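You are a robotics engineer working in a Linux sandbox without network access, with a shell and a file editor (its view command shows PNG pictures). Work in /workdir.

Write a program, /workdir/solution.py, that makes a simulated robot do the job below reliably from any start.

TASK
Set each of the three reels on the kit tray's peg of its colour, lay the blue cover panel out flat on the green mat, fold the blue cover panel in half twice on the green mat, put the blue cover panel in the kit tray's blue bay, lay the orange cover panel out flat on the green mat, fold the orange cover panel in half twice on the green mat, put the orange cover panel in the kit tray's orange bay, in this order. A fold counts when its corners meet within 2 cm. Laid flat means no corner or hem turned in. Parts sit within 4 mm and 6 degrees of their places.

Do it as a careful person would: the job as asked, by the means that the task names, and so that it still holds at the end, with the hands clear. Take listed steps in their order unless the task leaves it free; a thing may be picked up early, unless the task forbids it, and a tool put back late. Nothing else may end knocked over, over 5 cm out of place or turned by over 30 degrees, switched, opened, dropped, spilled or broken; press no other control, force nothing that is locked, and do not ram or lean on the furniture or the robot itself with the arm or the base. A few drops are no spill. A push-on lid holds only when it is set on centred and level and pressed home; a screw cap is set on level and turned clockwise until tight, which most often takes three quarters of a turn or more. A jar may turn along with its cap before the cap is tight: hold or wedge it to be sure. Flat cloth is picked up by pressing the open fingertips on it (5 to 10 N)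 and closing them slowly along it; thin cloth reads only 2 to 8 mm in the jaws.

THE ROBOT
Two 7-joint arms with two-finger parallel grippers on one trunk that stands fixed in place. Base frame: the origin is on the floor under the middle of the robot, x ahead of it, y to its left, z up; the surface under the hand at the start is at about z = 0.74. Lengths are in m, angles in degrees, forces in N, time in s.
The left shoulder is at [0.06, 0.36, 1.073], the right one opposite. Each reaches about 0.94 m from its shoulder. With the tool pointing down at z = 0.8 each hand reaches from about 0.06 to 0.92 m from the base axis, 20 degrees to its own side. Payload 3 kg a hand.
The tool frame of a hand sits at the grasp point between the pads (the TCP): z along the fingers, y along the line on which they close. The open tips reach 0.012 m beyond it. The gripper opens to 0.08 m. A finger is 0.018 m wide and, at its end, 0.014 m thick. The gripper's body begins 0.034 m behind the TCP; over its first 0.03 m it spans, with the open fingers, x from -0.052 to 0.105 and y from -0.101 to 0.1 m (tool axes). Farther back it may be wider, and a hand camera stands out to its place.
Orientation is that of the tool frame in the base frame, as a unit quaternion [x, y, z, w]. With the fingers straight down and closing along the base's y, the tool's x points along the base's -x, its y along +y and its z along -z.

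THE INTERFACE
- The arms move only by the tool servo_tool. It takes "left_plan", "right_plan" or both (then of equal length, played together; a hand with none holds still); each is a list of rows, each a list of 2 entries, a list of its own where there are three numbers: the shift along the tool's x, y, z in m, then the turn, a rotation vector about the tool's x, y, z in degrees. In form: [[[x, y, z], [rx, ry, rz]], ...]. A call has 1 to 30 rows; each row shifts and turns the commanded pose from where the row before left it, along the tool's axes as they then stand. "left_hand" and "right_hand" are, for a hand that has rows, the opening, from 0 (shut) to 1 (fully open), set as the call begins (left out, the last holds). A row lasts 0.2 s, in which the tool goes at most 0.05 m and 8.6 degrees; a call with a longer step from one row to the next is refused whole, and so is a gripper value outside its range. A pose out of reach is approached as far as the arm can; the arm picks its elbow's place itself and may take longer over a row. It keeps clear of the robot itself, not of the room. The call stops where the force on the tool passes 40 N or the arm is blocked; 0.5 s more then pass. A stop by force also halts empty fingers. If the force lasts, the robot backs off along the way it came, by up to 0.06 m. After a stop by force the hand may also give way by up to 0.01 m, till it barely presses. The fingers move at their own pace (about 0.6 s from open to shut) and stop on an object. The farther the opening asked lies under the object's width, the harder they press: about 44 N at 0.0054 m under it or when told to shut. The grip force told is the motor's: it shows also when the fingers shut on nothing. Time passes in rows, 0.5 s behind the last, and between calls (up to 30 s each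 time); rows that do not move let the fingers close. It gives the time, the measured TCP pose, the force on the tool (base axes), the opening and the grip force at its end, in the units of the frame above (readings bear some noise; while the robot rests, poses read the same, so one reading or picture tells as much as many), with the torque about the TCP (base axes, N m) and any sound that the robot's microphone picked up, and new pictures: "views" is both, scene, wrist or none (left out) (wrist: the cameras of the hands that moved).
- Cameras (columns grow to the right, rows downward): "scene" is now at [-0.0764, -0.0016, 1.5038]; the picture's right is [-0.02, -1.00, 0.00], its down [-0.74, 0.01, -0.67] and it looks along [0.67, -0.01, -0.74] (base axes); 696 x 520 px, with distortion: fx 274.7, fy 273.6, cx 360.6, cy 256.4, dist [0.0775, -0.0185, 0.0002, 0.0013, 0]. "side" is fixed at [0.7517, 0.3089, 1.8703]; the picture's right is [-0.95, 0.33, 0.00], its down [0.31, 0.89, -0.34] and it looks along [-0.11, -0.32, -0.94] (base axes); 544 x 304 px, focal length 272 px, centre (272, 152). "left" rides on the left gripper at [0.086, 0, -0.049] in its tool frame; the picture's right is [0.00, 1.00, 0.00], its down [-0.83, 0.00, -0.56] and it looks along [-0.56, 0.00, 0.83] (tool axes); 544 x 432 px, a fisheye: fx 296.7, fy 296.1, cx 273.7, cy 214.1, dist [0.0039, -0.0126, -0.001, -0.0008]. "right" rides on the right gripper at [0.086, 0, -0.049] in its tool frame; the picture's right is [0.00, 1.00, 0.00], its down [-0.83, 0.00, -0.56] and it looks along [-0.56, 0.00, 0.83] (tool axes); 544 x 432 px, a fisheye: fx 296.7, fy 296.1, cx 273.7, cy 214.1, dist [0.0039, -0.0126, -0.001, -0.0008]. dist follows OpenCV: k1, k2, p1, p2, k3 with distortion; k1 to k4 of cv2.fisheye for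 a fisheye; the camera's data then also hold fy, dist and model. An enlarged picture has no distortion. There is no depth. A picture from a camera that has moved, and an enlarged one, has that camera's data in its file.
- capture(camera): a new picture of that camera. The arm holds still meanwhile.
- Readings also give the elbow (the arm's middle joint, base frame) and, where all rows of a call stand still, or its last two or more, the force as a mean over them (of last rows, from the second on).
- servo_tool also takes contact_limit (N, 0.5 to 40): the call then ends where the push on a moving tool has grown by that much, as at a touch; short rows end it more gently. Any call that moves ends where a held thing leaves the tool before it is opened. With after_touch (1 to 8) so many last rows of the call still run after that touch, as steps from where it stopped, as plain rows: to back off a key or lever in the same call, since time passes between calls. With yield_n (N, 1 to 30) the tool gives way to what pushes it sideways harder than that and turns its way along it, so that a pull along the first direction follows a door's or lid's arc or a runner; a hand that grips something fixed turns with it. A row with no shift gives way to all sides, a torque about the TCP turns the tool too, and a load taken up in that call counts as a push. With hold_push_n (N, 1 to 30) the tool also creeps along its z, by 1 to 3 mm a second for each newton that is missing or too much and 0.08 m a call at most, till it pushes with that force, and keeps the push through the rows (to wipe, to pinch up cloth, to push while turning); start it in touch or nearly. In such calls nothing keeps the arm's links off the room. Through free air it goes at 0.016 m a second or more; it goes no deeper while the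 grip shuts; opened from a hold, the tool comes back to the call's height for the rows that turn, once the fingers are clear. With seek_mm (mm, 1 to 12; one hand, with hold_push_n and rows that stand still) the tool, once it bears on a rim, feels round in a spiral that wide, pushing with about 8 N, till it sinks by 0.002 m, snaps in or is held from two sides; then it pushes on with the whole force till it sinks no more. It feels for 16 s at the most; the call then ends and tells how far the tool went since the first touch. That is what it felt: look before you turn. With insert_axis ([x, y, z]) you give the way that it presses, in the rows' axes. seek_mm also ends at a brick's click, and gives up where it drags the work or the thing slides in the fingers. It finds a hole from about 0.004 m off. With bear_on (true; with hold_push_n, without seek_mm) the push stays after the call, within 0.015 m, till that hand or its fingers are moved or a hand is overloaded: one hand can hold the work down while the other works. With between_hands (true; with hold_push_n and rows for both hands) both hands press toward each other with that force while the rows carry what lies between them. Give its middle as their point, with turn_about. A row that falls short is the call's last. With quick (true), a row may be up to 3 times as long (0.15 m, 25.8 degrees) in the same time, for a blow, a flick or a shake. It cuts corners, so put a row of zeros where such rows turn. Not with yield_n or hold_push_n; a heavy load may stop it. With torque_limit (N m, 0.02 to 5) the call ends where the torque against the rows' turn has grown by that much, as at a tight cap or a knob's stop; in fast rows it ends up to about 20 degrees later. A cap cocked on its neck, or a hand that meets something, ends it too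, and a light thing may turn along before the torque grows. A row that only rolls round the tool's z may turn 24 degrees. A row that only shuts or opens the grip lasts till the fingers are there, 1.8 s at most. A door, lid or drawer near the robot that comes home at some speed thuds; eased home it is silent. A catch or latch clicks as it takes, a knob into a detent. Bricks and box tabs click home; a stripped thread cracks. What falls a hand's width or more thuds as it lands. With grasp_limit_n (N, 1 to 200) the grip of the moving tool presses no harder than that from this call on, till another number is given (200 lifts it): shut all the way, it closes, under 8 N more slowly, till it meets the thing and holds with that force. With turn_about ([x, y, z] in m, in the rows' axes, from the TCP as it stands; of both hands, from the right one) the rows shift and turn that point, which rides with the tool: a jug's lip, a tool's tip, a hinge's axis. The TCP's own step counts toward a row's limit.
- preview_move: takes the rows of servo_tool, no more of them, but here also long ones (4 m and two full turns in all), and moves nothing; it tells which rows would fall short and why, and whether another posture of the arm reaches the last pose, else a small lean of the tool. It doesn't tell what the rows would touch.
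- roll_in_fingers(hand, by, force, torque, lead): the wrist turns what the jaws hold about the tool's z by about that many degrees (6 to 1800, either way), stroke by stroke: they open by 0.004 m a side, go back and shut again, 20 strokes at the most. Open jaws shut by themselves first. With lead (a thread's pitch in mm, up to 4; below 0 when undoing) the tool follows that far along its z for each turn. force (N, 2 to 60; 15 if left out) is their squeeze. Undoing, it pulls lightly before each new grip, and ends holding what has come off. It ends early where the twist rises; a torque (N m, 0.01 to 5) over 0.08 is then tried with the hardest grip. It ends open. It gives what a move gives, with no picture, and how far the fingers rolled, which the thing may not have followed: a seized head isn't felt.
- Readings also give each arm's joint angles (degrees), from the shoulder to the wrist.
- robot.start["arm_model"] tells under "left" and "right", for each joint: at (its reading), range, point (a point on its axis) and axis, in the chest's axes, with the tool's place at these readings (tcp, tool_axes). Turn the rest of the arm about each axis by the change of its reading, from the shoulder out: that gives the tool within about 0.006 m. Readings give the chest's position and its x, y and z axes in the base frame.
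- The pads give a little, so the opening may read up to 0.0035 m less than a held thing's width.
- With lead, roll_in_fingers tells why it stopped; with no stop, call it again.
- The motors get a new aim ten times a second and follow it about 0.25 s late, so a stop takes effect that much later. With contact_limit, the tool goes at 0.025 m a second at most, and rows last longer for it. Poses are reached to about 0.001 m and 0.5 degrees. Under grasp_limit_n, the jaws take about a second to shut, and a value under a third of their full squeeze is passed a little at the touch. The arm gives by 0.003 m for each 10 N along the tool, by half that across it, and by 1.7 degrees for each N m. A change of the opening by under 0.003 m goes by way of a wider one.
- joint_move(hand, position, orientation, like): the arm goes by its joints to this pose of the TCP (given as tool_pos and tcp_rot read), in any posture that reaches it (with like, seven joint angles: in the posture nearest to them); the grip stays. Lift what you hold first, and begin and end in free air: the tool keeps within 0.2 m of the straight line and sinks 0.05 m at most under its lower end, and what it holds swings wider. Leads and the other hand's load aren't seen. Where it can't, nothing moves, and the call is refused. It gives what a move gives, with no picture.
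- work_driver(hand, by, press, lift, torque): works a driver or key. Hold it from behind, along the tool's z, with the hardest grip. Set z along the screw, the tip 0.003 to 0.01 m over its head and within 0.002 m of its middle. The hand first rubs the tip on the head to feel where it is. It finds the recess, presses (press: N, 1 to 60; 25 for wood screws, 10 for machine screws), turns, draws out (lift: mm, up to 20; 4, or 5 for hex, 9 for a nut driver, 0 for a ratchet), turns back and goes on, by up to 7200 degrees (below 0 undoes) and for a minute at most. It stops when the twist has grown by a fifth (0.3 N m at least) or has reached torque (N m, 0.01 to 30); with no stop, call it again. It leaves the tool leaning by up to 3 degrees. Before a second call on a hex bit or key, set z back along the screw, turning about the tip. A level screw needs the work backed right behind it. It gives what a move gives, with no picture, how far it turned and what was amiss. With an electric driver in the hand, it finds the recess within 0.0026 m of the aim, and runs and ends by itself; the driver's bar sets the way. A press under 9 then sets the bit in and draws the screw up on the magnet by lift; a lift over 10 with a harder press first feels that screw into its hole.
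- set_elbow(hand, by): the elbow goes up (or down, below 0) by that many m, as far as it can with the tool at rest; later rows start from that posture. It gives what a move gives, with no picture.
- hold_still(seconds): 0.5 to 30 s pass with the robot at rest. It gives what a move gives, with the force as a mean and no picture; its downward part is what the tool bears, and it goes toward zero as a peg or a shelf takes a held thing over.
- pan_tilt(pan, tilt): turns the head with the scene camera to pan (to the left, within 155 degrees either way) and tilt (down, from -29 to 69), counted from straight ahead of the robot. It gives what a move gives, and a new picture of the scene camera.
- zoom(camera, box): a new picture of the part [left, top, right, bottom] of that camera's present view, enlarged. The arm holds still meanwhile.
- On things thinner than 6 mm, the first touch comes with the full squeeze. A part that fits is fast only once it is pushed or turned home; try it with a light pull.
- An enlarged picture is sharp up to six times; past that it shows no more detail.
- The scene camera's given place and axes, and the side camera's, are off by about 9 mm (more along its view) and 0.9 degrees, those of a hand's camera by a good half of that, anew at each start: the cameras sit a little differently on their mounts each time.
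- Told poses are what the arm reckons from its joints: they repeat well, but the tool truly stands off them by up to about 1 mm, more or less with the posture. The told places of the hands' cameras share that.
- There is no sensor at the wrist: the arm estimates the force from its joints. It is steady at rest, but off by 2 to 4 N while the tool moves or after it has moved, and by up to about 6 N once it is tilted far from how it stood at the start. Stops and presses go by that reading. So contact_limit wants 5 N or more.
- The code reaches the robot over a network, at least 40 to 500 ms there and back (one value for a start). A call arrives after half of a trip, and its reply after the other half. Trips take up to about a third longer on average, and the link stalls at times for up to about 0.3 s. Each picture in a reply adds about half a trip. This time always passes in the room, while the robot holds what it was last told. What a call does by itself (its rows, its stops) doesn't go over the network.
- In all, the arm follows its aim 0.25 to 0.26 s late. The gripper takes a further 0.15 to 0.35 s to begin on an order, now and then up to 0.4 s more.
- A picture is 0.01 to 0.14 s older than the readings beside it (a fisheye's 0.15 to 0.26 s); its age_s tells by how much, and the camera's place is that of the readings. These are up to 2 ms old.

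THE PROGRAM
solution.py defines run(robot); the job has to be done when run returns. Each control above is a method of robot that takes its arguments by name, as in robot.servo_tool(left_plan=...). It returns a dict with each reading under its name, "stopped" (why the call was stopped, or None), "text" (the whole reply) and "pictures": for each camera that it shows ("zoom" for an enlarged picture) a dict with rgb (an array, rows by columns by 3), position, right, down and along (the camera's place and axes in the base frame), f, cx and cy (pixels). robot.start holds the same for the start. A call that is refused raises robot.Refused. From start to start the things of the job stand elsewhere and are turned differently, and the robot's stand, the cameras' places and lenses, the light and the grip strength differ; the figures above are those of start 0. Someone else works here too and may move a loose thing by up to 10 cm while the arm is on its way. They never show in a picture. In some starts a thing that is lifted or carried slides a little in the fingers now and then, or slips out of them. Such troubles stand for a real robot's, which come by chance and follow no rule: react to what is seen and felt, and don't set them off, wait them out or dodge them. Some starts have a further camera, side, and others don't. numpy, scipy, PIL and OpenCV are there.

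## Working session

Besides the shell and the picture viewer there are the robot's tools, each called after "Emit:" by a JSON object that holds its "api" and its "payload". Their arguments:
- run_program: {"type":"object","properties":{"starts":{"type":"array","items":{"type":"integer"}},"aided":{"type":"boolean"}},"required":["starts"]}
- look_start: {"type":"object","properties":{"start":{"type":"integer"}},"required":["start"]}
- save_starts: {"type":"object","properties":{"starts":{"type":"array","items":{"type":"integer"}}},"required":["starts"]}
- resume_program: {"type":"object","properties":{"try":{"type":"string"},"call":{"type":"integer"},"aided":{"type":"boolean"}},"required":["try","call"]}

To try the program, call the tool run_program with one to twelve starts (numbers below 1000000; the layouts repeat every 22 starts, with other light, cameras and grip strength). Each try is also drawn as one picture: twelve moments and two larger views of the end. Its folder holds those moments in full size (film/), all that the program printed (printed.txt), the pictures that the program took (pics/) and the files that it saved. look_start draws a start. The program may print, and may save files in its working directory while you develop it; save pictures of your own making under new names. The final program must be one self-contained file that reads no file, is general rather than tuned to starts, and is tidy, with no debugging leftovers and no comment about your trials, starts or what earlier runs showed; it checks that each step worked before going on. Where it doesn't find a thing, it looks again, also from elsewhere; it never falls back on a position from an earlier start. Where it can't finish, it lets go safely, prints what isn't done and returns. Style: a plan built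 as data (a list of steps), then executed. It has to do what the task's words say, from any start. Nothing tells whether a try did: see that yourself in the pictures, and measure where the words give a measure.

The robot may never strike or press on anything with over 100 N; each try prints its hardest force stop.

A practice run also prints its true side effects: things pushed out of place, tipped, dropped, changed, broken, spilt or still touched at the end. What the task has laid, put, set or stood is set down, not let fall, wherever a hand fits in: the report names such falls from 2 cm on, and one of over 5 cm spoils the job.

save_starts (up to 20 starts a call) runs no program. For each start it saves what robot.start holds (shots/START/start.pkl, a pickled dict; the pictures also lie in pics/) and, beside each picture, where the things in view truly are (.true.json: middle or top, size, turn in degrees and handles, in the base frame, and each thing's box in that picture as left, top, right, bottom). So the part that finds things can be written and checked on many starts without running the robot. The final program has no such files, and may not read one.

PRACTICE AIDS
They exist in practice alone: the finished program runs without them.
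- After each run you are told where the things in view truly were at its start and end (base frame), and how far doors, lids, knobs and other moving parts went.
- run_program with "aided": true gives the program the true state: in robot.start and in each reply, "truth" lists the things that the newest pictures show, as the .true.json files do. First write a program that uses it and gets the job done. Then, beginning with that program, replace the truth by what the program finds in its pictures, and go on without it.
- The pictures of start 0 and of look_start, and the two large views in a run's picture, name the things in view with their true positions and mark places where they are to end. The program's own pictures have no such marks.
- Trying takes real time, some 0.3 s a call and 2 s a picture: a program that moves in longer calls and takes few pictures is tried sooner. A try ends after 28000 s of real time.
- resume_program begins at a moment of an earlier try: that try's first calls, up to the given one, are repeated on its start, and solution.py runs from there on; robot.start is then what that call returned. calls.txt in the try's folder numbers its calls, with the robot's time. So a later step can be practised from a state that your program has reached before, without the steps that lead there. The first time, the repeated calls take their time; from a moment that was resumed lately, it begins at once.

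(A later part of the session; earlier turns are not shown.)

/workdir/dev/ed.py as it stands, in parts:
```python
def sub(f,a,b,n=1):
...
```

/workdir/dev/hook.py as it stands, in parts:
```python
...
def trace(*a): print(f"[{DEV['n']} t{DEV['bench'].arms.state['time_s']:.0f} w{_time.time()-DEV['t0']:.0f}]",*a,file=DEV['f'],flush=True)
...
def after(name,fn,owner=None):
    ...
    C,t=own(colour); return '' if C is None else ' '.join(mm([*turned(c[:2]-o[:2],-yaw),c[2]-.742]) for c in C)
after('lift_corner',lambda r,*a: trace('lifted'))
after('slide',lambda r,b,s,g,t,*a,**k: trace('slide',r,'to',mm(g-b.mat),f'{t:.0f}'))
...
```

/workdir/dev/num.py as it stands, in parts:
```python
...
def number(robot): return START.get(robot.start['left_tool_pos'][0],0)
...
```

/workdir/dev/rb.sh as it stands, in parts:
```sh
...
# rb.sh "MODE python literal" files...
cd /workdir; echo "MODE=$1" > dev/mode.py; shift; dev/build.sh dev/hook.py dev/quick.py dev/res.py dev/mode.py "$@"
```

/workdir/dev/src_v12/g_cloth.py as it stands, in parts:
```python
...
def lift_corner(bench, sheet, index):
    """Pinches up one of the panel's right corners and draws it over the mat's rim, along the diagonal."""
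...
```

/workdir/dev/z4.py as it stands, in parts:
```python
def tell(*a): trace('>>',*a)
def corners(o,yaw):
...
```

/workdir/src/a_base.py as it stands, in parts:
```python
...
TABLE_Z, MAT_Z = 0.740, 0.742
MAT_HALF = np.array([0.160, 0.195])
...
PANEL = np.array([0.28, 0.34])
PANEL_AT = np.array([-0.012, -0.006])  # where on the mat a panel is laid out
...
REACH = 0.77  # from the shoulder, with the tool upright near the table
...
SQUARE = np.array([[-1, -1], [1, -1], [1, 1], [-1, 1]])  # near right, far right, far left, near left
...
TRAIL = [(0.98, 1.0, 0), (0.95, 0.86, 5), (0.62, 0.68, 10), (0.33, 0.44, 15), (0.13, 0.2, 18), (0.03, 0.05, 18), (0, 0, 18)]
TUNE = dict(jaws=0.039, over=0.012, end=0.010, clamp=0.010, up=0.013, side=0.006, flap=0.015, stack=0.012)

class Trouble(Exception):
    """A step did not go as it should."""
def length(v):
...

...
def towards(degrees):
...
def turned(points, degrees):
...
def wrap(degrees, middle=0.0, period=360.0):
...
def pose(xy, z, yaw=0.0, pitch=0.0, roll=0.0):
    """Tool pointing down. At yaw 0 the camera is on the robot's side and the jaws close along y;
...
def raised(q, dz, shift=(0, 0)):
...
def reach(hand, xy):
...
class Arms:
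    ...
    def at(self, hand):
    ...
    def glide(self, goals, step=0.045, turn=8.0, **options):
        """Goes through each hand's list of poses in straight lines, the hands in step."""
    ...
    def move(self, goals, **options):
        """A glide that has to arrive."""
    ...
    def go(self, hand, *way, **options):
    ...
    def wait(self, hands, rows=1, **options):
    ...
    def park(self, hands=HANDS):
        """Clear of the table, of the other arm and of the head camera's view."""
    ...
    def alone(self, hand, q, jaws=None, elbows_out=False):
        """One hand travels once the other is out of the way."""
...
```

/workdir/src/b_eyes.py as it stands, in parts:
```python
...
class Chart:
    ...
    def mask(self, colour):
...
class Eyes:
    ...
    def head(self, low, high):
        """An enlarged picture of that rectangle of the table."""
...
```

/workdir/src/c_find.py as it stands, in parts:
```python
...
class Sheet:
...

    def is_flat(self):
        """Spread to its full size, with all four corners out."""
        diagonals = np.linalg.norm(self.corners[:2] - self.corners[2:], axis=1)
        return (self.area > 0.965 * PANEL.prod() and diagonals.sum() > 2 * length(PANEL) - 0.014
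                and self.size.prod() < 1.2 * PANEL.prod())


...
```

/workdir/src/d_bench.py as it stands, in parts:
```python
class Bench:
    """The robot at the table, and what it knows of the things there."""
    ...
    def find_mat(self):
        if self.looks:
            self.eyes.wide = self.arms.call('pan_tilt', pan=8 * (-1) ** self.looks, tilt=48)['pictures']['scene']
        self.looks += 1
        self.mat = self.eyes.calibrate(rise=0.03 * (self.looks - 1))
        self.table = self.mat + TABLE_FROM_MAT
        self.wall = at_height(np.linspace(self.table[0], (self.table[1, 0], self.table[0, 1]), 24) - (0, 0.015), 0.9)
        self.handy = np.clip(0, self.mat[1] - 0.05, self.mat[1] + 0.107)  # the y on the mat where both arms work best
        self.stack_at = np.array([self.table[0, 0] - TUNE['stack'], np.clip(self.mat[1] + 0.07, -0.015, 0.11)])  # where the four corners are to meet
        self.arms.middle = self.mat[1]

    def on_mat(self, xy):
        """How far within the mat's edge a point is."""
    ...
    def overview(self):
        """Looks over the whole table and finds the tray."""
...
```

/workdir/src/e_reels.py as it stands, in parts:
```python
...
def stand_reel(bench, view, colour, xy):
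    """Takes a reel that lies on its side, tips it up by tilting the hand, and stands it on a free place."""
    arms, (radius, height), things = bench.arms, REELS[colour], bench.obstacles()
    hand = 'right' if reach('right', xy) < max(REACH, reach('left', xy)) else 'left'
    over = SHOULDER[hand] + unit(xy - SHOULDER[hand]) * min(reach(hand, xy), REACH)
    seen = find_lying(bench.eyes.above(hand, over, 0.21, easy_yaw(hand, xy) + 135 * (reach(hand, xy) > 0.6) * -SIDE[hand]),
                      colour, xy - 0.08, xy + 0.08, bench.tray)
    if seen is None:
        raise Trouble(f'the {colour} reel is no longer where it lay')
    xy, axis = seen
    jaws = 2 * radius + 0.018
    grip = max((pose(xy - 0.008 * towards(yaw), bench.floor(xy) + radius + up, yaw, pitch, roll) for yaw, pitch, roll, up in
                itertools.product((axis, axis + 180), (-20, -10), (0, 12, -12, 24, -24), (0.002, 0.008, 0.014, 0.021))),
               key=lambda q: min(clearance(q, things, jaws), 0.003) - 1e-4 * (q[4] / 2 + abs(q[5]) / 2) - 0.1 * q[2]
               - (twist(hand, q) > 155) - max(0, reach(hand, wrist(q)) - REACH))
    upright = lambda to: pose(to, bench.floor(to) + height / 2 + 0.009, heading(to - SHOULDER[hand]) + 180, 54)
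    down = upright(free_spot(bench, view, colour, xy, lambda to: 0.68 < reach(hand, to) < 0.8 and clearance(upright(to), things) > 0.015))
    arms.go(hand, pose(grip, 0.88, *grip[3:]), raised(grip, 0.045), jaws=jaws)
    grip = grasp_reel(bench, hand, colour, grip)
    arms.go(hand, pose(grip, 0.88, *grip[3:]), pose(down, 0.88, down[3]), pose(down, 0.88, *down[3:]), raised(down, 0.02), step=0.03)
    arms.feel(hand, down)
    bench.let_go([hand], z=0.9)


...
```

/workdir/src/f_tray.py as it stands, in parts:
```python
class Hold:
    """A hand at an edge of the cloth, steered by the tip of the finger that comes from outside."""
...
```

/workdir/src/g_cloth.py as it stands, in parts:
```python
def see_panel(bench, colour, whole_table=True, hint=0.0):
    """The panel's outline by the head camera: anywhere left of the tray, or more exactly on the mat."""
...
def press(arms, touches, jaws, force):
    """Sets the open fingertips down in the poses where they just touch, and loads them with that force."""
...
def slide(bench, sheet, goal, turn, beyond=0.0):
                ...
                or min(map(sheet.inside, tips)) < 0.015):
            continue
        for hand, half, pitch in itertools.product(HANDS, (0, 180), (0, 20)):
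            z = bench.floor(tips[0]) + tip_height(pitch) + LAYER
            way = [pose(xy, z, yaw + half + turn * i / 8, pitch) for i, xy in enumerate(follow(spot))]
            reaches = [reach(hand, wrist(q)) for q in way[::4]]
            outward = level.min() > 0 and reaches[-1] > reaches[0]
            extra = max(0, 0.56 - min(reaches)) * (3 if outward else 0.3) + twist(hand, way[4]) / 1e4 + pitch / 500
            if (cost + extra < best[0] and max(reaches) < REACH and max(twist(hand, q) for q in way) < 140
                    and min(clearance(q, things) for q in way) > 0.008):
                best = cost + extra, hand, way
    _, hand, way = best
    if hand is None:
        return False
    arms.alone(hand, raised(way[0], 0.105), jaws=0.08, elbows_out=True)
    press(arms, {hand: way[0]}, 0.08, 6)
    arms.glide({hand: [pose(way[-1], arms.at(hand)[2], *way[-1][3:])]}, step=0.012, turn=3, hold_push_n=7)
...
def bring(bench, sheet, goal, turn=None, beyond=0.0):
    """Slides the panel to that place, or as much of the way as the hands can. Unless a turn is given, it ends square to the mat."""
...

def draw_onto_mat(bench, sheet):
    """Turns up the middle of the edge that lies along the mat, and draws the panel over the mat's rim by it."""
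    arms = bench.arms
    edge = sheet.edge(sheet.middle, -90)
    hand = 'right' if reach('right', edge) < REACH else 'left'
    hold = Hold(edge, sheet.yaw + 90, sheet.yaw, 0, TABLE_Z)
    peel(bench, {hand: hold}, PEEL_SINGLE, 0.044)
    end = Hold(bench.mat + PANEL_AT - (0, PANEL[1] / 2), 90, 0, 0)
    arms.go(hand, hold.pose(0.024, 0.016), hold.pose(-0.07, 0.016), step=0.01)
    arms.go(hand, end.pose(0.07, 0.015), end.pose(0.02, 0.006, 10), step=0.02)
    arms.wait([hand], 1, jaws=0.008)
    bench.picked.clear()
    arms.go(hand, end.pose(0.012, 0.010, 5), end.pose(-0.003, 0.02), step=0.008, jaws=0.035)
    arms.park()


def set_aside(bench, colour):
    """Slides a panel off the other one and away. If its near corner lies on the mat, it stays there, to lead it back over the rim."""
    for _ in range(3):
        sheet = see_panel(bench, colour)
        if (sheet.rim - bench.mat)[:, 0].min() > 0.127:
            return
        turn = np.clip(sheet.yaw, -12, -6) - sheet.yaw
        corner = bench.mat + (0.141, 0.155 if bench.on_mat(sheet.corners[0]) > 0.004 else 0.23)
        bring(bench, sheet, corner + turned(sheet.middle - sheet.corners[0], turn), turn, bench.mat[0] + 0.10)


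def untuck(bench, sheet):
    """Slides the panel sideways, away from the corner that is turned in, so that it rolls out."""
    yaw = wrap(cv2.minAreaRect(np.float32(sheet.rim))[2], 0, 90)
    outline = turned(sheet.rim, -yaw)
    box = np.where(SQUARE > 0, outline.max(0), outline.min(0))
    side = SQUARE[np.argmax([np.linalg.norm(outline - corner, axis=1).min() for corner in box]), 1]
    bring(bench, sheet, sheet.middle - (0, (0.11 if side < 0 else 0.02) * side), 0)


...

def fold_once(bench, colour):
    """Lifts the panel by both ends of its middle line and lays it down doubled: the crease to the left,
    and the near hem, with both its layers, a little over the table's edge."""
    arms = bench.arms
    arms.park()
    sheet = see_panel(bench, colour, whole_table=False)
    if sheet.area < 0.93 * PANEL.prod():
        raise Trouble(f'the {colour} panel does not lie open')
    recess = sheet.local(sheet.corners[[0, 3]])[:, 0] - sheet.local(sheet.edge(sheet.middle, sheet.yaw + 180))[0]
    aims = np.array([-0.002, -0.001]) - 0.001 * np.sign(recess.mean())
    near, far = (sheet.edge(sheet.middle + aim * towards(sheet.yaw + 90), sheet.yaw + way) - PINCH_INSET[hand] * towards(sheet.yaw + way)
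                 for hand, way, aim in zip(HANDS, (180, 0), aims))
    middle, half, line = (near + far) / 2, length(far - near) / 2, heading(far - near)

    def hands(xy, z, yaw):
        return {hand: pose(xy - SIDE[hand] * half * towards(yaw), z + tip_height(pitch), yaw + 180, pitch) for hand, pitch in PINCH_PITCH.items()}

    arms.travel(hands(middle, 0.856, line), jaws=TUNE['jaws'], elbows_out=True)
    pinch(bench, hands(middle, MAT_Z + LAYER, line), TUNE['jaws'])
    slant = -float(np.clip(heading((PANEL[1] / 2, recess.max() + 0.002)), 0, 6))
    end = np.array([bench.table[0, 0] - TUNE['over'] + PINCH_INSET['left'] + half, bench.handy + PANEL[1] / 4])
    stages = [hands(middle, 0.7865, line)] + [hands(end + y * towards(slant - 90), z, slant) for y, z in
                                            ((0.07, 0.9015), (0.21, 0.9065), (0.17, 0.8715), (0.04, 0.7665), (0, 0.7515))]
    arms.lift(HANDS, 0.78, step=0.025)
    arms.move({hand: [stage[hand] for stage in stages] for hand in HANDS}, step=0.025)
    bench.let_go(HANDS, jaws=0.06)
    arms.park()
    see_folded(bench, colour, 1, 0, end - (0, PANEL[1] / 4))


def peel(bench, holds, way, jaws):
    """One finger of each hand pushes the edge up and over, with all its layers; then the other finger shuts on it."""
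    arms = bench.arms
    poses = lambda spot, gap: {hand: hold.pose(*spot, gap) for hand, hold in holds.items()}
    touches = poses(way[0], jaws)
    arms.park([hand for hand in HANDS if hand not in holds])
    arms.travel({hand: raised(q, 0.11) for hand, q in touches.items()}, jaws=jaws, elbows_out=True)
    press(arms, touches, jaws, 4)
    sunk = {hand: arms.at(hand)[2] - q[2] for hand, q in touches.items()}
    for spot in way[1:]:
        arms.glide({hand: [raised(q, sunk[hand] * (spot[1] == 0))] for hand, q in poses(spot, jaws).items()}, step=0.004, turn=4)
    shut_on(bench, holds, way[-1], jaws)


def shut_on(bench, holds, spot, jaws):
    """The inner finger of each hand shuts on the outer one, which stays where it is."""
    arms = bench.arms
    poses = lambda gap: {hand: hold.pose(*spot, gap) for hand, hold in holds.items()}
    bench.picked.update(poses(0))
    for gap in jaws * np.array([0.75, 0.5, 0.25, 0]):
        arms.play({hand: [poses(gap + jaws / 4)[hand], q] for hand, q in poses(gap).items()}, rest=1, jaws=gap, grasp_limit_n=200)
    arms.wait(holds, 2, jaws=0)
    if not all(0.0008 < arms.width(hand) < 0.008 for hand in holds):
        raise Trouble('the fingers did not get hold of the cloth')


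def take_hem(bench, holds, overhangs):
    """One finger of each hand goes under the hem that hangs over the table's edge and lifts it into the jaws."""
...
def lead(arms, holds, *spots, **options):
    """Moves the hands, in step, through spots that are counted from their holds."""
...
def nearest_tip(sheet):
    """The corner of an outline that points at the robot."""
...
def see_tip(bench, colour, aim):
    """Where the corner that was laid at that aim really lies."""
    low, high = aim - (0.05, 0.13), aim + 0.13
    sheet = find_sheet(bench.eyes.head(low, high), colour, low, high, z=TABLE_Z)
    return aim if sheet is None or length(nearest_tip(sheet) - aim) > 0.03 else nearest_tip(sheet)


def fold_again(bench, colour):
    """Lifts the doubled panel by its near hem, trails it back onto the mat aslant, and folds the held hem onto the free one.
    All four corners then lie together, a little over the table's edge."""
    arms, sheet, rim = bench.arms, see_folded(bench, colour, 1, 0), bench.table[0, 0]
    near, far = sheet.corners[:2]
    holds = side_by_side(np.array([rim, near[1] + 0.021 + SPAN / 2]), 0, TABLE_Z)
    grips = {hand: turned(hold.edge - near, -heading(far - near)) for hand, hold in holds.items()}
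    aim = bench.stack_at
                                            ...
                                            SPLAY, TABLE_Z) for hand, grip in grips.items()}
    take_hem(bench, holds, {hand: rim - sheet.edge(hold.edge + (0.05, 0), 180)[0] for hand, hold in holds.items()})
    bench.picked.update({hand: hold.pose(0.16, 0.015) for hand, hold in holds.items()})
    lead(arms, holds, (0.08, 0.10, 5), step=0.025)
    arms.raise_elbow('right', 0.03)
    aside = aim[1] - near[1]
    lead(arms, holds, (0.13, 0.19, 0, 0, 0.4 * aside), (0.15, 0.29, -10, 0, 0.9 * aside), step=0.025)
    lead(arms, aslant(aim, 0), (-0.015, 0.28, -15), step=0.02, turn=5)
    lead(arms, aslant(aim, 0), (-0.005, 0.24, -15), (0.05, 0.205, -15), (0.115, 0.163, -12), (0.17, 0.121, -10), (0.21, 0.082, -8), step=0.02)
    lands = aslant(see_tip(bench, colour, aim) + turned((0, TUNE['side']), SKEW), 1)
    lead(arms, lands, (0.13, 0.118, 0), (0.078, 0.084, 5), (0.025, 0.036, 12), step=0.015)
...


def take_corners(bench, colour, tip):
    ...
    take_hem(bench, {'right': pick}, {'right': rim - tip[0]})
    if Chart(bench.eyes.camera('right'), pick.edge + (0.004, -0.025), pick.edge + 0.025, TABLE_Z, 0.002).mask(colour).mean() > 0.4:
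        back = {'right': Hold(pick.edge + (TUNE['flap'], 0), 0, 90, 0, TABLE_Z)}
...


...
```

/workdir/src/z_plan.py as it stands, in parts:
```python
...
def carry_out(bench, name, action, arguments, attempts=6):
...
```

```bash
cd /workdir; cat > /tmp/e.py <<'E'
exec(open('dev/ed.py').read())
s=open(G).read()
a=s.index('def draw_onto_mat'); b=s.index('def set_aside')
s=s[:a]+'''def lift_corner(bench, sheet, corner):
    """Turns up the edge next to the mat beside its near (0) or far (1) corner, and draws that corner over the mat's rim.
    First the panel has to lie so that there is room for a finger, and that the other corner passes outside the mat."""
    arms, inward = bench.arms, sheet.yaw + 90
    edge = sheet.edge(sheet.corners[corner] + turned((0.03, TUNE['off'] * SQUARE[corner, 0]), inward), inward + 180)
    if bench.on_mat(edge - 0.014 * towards(inward)) > -0.011 or abs(sheet.corners[1 - corner] - bench.mat)[0] < MAT_HALF[0] + 0.008:
        bring(bench, sheet, bench.mat + ((0.285, -0.045)[corner], 0.405))
        return
    hand = 'right' if reach('right', edge) < REACH - 0.02 else 'left'
    start = Hold(edge, inward, sheet.yaw, 0, TABLE_Z)
    end = Hold(np.minimum(edge, bench.mat + (0.125, TUNE['deep'])), inward, sheet.yaw, 0)
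    peel(bench, hand, start)
    arms.go(hand, start.pose(0.024, 0.016), start.pose(0, 0.025), end.pose(0.04, 0.02), end.pose(0.02, 0.006, 10), step=0.01)
    arms.wait([hand], 1, jaws=0.008)
    bench.picked.clear()
    arms.go(hand, end.pose(0.012, 0.010, 5), end.pose(-0.003, 0.02), step=0.008, jaws=0.035)
    arms.park()


'''+s[b:]
a=s.index('def untuck'); b=s.index('def fold_once')
s=s[:a]+'''def untuck(bench, colour, sheet):
    """Slides the panel sideways, away from the corner that is turned in, so that it rolls out."""
    yaw = wrap(cv2.minAreaRect(np.float32(sheet.rim))[2], 0, 90)
    outline = turned(sheet.rim, -yaw)
    box = np.where(SQUARE > 0, outline.max(0), outline.min(0))
    side = SQUARE[np.argmax([np.linalg.norm(outline - corner, axis=1).min() for corner in box]), 1]
    for shift in (0.11, 0.17) if side < 0 else (-0.02,):
        bring(bench, sheet, sheet.middle + (0, shift), 0)
        sheet = see_panel(bench, colour)


def lay_flat(bench, colour):
    """Slides the panel from its place on the table onto the mat, till it lies there open and square.
    Its leading corner would tuck under at the mat's rim, so it is lifted over unless it lies on the mat already."""
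    mat, slack = bench.mat, 0.004
    bench.arms.park()
    if colour == 'blue':
        set_aside(bench, 'orange')
    for _ in range(12):
        sheet = see_panel(bench, colour)
        (x, y), (far_x, far_y) = sheet.middle - mat, sheet.corners[1] - mat
        if bench.on_mat(sheet.rim).min() > -0.016:
            sheet = see_panel(bench, colour, whole_table=False)
            if sheet.is_flat(slack):
                return
            untuck(bench, colour, sheet)
            slack += 0.005
        elif far_x > MAT_HALF[0] + 0.005 and bench.on_mat(sheet.corners[0]) < 0.004 and x > 0.1:
            lift_corner(bench, sheet, 0)
        elif far_x < MAT_HALF[0] + 0.005 and far_y > MAT_HALF[1] - 0.004:
            lift_corner(bench, sheet, 1)
        elif abs(x - PANEL_AT[0]) < 0.04 and y < 0.335:
            bring(bench, sheet, mat + PANEL_AT)
        else:
            bring(bench, sheet, mat + (PANEL_AT[0] - 0.008, min(y, 0.315)))
    raise Trouble(f'the {colour} panel does not come onto the mat')


'''+s[b:]
a=s.index('def peel'); b=s.index('def shut_on')
s=s[:a]+'''def peel(bench, hand, hold, jaws=0.044):
    """One finger pushes the edge up and over; then the other finger shuts on it."""
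    arms, touch = bench.arms, hold.pose(*PEEL[0], jaws)
    arms.alone(hand, raised(touch, 0.11), jaws=jaws, elbows_out=True)
    press(arms, {hand: touch}, jaws, 4)
    sunk = arms.at(hand)[2] - touch[2]
    for spot in PEEL[1:]:
        arms.glide({hand: [raised(hold.pose(*spot, jaws), sunk * (spot[1] == 0))]}, step=0.004, turn=4)
    shut_on(bench, {hand: hold}, PEEL[-1], jaws)


'''+s[b:]
open(G,'w').write(s)
sub(A,'PEEL_SINGLE','PEEL')
sub(A,'stack=0.012)','stack=0.010, off=0.04, deep=0.135)')
sub(G,"if (cost + extra < best[0] and max(reaches) < REACH and","if (cost + extra < best[0] and reaches[0] > 0.36 and max(reaches) < REACH and")
sub(C,'''    def is_flat(self):
        """Spread to its full size, with all four corners out."""''','''    def is_flat(self, slack):
        """Spread to its full size, with all four corners out."""''')
sub(C,'2 * length(PANEL) - 0.014','2 * length(PANEL) - slack')
sub(D,'self.mat[1] - 0.05, self.mat[1] + 0.107','self.mat[1] - 0.07, self.mat[1] + 0.107')
sub(E,'0.68 < reach(hand, to) < 0.8 and','0.765 < reach(hand, to) < 0.83 and')
sub(E,'pose(down, 0.88, down[3]), pose','pose(down, 0.88, down[3], 20), pose')
sub(G,'length(nearest_tip(sheet) - aim) > 0.03 else','length(nearest_tip(sheet) - aim) > 0.045 else')
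sub(G,"mask(colour).mean() > 0.4","mask(colour).mean() > 0.2")
sub(G,'''    take_hem(bench, holds, {hand: rim''','''
    def trail(holds, *spots, **options):
        """Like lead, but a hand that grips closer to the hem keeps ahead by as much along the cloth, which runs at the last angle."""
        arms.move({hand: [hold.pose(*np.add(spot[:2], (0.021 - grips[hand][0]) * towards(spot[3])), spot[2]) for spot in spots]
                   for hand, hold in holds.items()}, rest=1, **options)

    take_hem(bench, holds, {hand: rim''')
sub(G,'''    lead(arms, aslant(aim, 0), (-0.015, 0.28, -15), step=0.02, turn=5)
    lead(arms, aslant(aim, 0), (-0.005, 0.24, -15), (0.05, 0.205, -15), (0.115, 0.163, -12), (0.17, 0.121, -10), (0.21, 0.082, -8), step=0.02)
''','''    trail(aslant(aim, 0), (-0.015, 0.28, -15, 90), step=0.02, turn=5)
    trail(aslant(aim, 0), (-0.005, 0.24, -15, 90), (0.05, 0.205, -15, 80), (0.115, 0.163, -12, 65), (0.17, 0.121, -10, 50),
          (0.21, 0.082, -8, 40), step=0.02)
''')
sub('dev/hook.py',"after('lift_corner',lambda r,*a: trace('lifted'))","after('lift_corner',lambda r,b,s,c: trace('lift_corner',c))\nafter('peel',lambda r,*a: trace('peel',hands()))")
E
python3 /tmp/e.py; cat > dev/w1.py <<'E'


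def run(robot):
    bench=Bench(robot); N=DEV['N']=number(robot); DEV['more']=False
    v=VARIANTS[(ORDER.index(N) if N in ORDER else 0)%len(VARIANTS)]; TUNE.update(v); tell('VARIANT',v)
    carry_out(bench,'find',Bench.find_mat,()); bench.overview()
    if N in (4,5,9,17):
        DEV['colour']='orange'
        def f(b):
            set_aside(b,'orange')
            for i in range(2):
                s=see_panel(b,'orange'); lift_corner(b,s,0); s=see_panel(b,'orange')
                if i==0: bring(b,s,b.mat+(.141,.23)+turned(s.middle-s.corners[0],-9-s.yaw),-9-s.yaw)
        carry_out(bench,'orange',f,(),2)
    else:
        def g(b):
            set_aside(b,'orange'); s=see_panel(b,'blue')
            if N not in (6,15,16,19): bring(b,s,b.mat+(-.045,.405))
        carry_out(bench,'prep',g,(),2)
        carry_out(bench,'lay blue',lay_flat,('blue',),3)
    try: bench.arms.park()
    except Trouble: pass
    bench.eyes.head(*bench.table)
ORDER=[6,15,16,19,4,5,9,17,0,1,7,12]
VARIANTS=[dict(off=.03),dict(off=.05)]
E
dev/build.sh; python3 dev/mock.py 2 6 2>&1 | tail -8 | cut -c1-200; dev/build.sh dev/hook.py dev/num.py dev/z4.py dev/w1.py; sed -n '/^def fold_again/,/^def take_corners/p' src/g_cloth.py
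```

```text
1367 solution.py
2 mat [44.   6.5] tray [ 12. -39.] 68 [clear 0 [ 12 -39] 68] [near 0 [ 12 -39] 68] f2 l0.28-0.56/64 r0.28-0.51/68 stow r0.49-0.72/115
    [clear 2 [ 13 -34] -71] [near 0 [ 13 -34] -71] f2 l0.28-0.56/64 r0.28-0.51/68 stow r0.49-0.71/88
    [back 2 [ 12 -39] 68] 0.7s
6 mat [44.  -3.5] tray [ 16. -38.] -95 [clear 1 [ 16 -38] 109] [near 0 [ 16 -38] 109] f2 l0.28-0.60/54 r0.28-0.47/65 stow r0.42-0.70/76
    [clear 1 [ 16 -38] -106] [near 0 [ 16 -38] -106] f2 l0.28-0.60/54 r0.28-0.47/65 stow r0.42-0.76/103
    [back 1 [ 16 -38] -95] 0.6s
1532 solution.py
def fold_again(bench, colour):
    """Lifts the doubled panel by its near hem, trails it back onto the mat aslant, and folds the held hem onto the free one.
    All four corners then lie together, a little over the table's edge."""
    arms, sheet, rim = bench.arms, see_folded(bench, colour, 1, 0), bench.table[0, 0]
    near, far = sheet.corners[:2]
    holds = side_by_side(np.array([rim, near[1] + 0.021 + SPAN / 2]), 0, TABLE_Z)
    grips = {hand: turned(hold.edge - near, -heading(far - near)) for hand, hold in holds.items()}
    aim = bench.stack_at
    aslant = lambda tip, share: {hand: Hold(tip + turned((share * (grip[0] + TUNE['end']), grip[1]), SKEW), SKEW, SKEW - 90 * SIDE[hand],
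                                            SPLAY, TABLE_Z) for hand, grip in grips.items()}

    def trail(holds, *spots, **options):
        """Like lead, but a hand that grips closer to the hem keeps ahead by as much along the cloth, which runs at the last angle."""
        arms.move({hand: [hold.pose(*np.add(spot[:2], (0.021 - grips[hand][0]) * towards(spot[3])), spot[2]) for spot in spots]
                   for hand, hold in holds.items()}, rest=1, **options)

    take_hem(bench, holds, {hand: rim - sheet.edge(hold.edge + (0.05, 0), 180)[0] for hand, hold in holds.items()})
    bench.picked.update({hand: hold.pose(0.16, 0.015) for hand, hold in holds.items()})
    lead(arms, holds, (0.08, 0.10, 5), step=0.025)
    arms.raise_elbow('right', 0.03)
    aside = aim[1] - near[1]
    lead(arms, holds, (0.13, 0.19, 0, 0, 0.4 * aside), (0.15, 0.29, -10, 0, 0.9 * aside), step=0.025)
    trail(aslant(aim, 0), (-0.015, 0.28, -15, 90), step=0.02, turn=5)
    trail(aslant(aim, 0), (-0.005, 0.24, -15, 90), (0.05, 0.205, -15, 80), (0.115, 0.163, -12, 65), (0.17, 0.121, -10, 50),
          (0.21, 0.082, -8, 40), step=0.02)
    lands = aslant(see_tip(bench, colour, aim) + turned((0, TUNE['side']), SKEW), 1)
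    lead(arms, lands, (0.13, 0.118, 0), (0.078, 0.084, 5), (0.025, 0.036, 12), step=0.015)
    lead(arms, lands, (0.008, 0.017, 16), (0, 0.011, 18), step=0.012)
    release_hem(bench, lands, 0.035)
    see_folded(bench, colour, 2, SKEW, aim + (0.11, 0))


def take_corners(bench, colour, tip):
```

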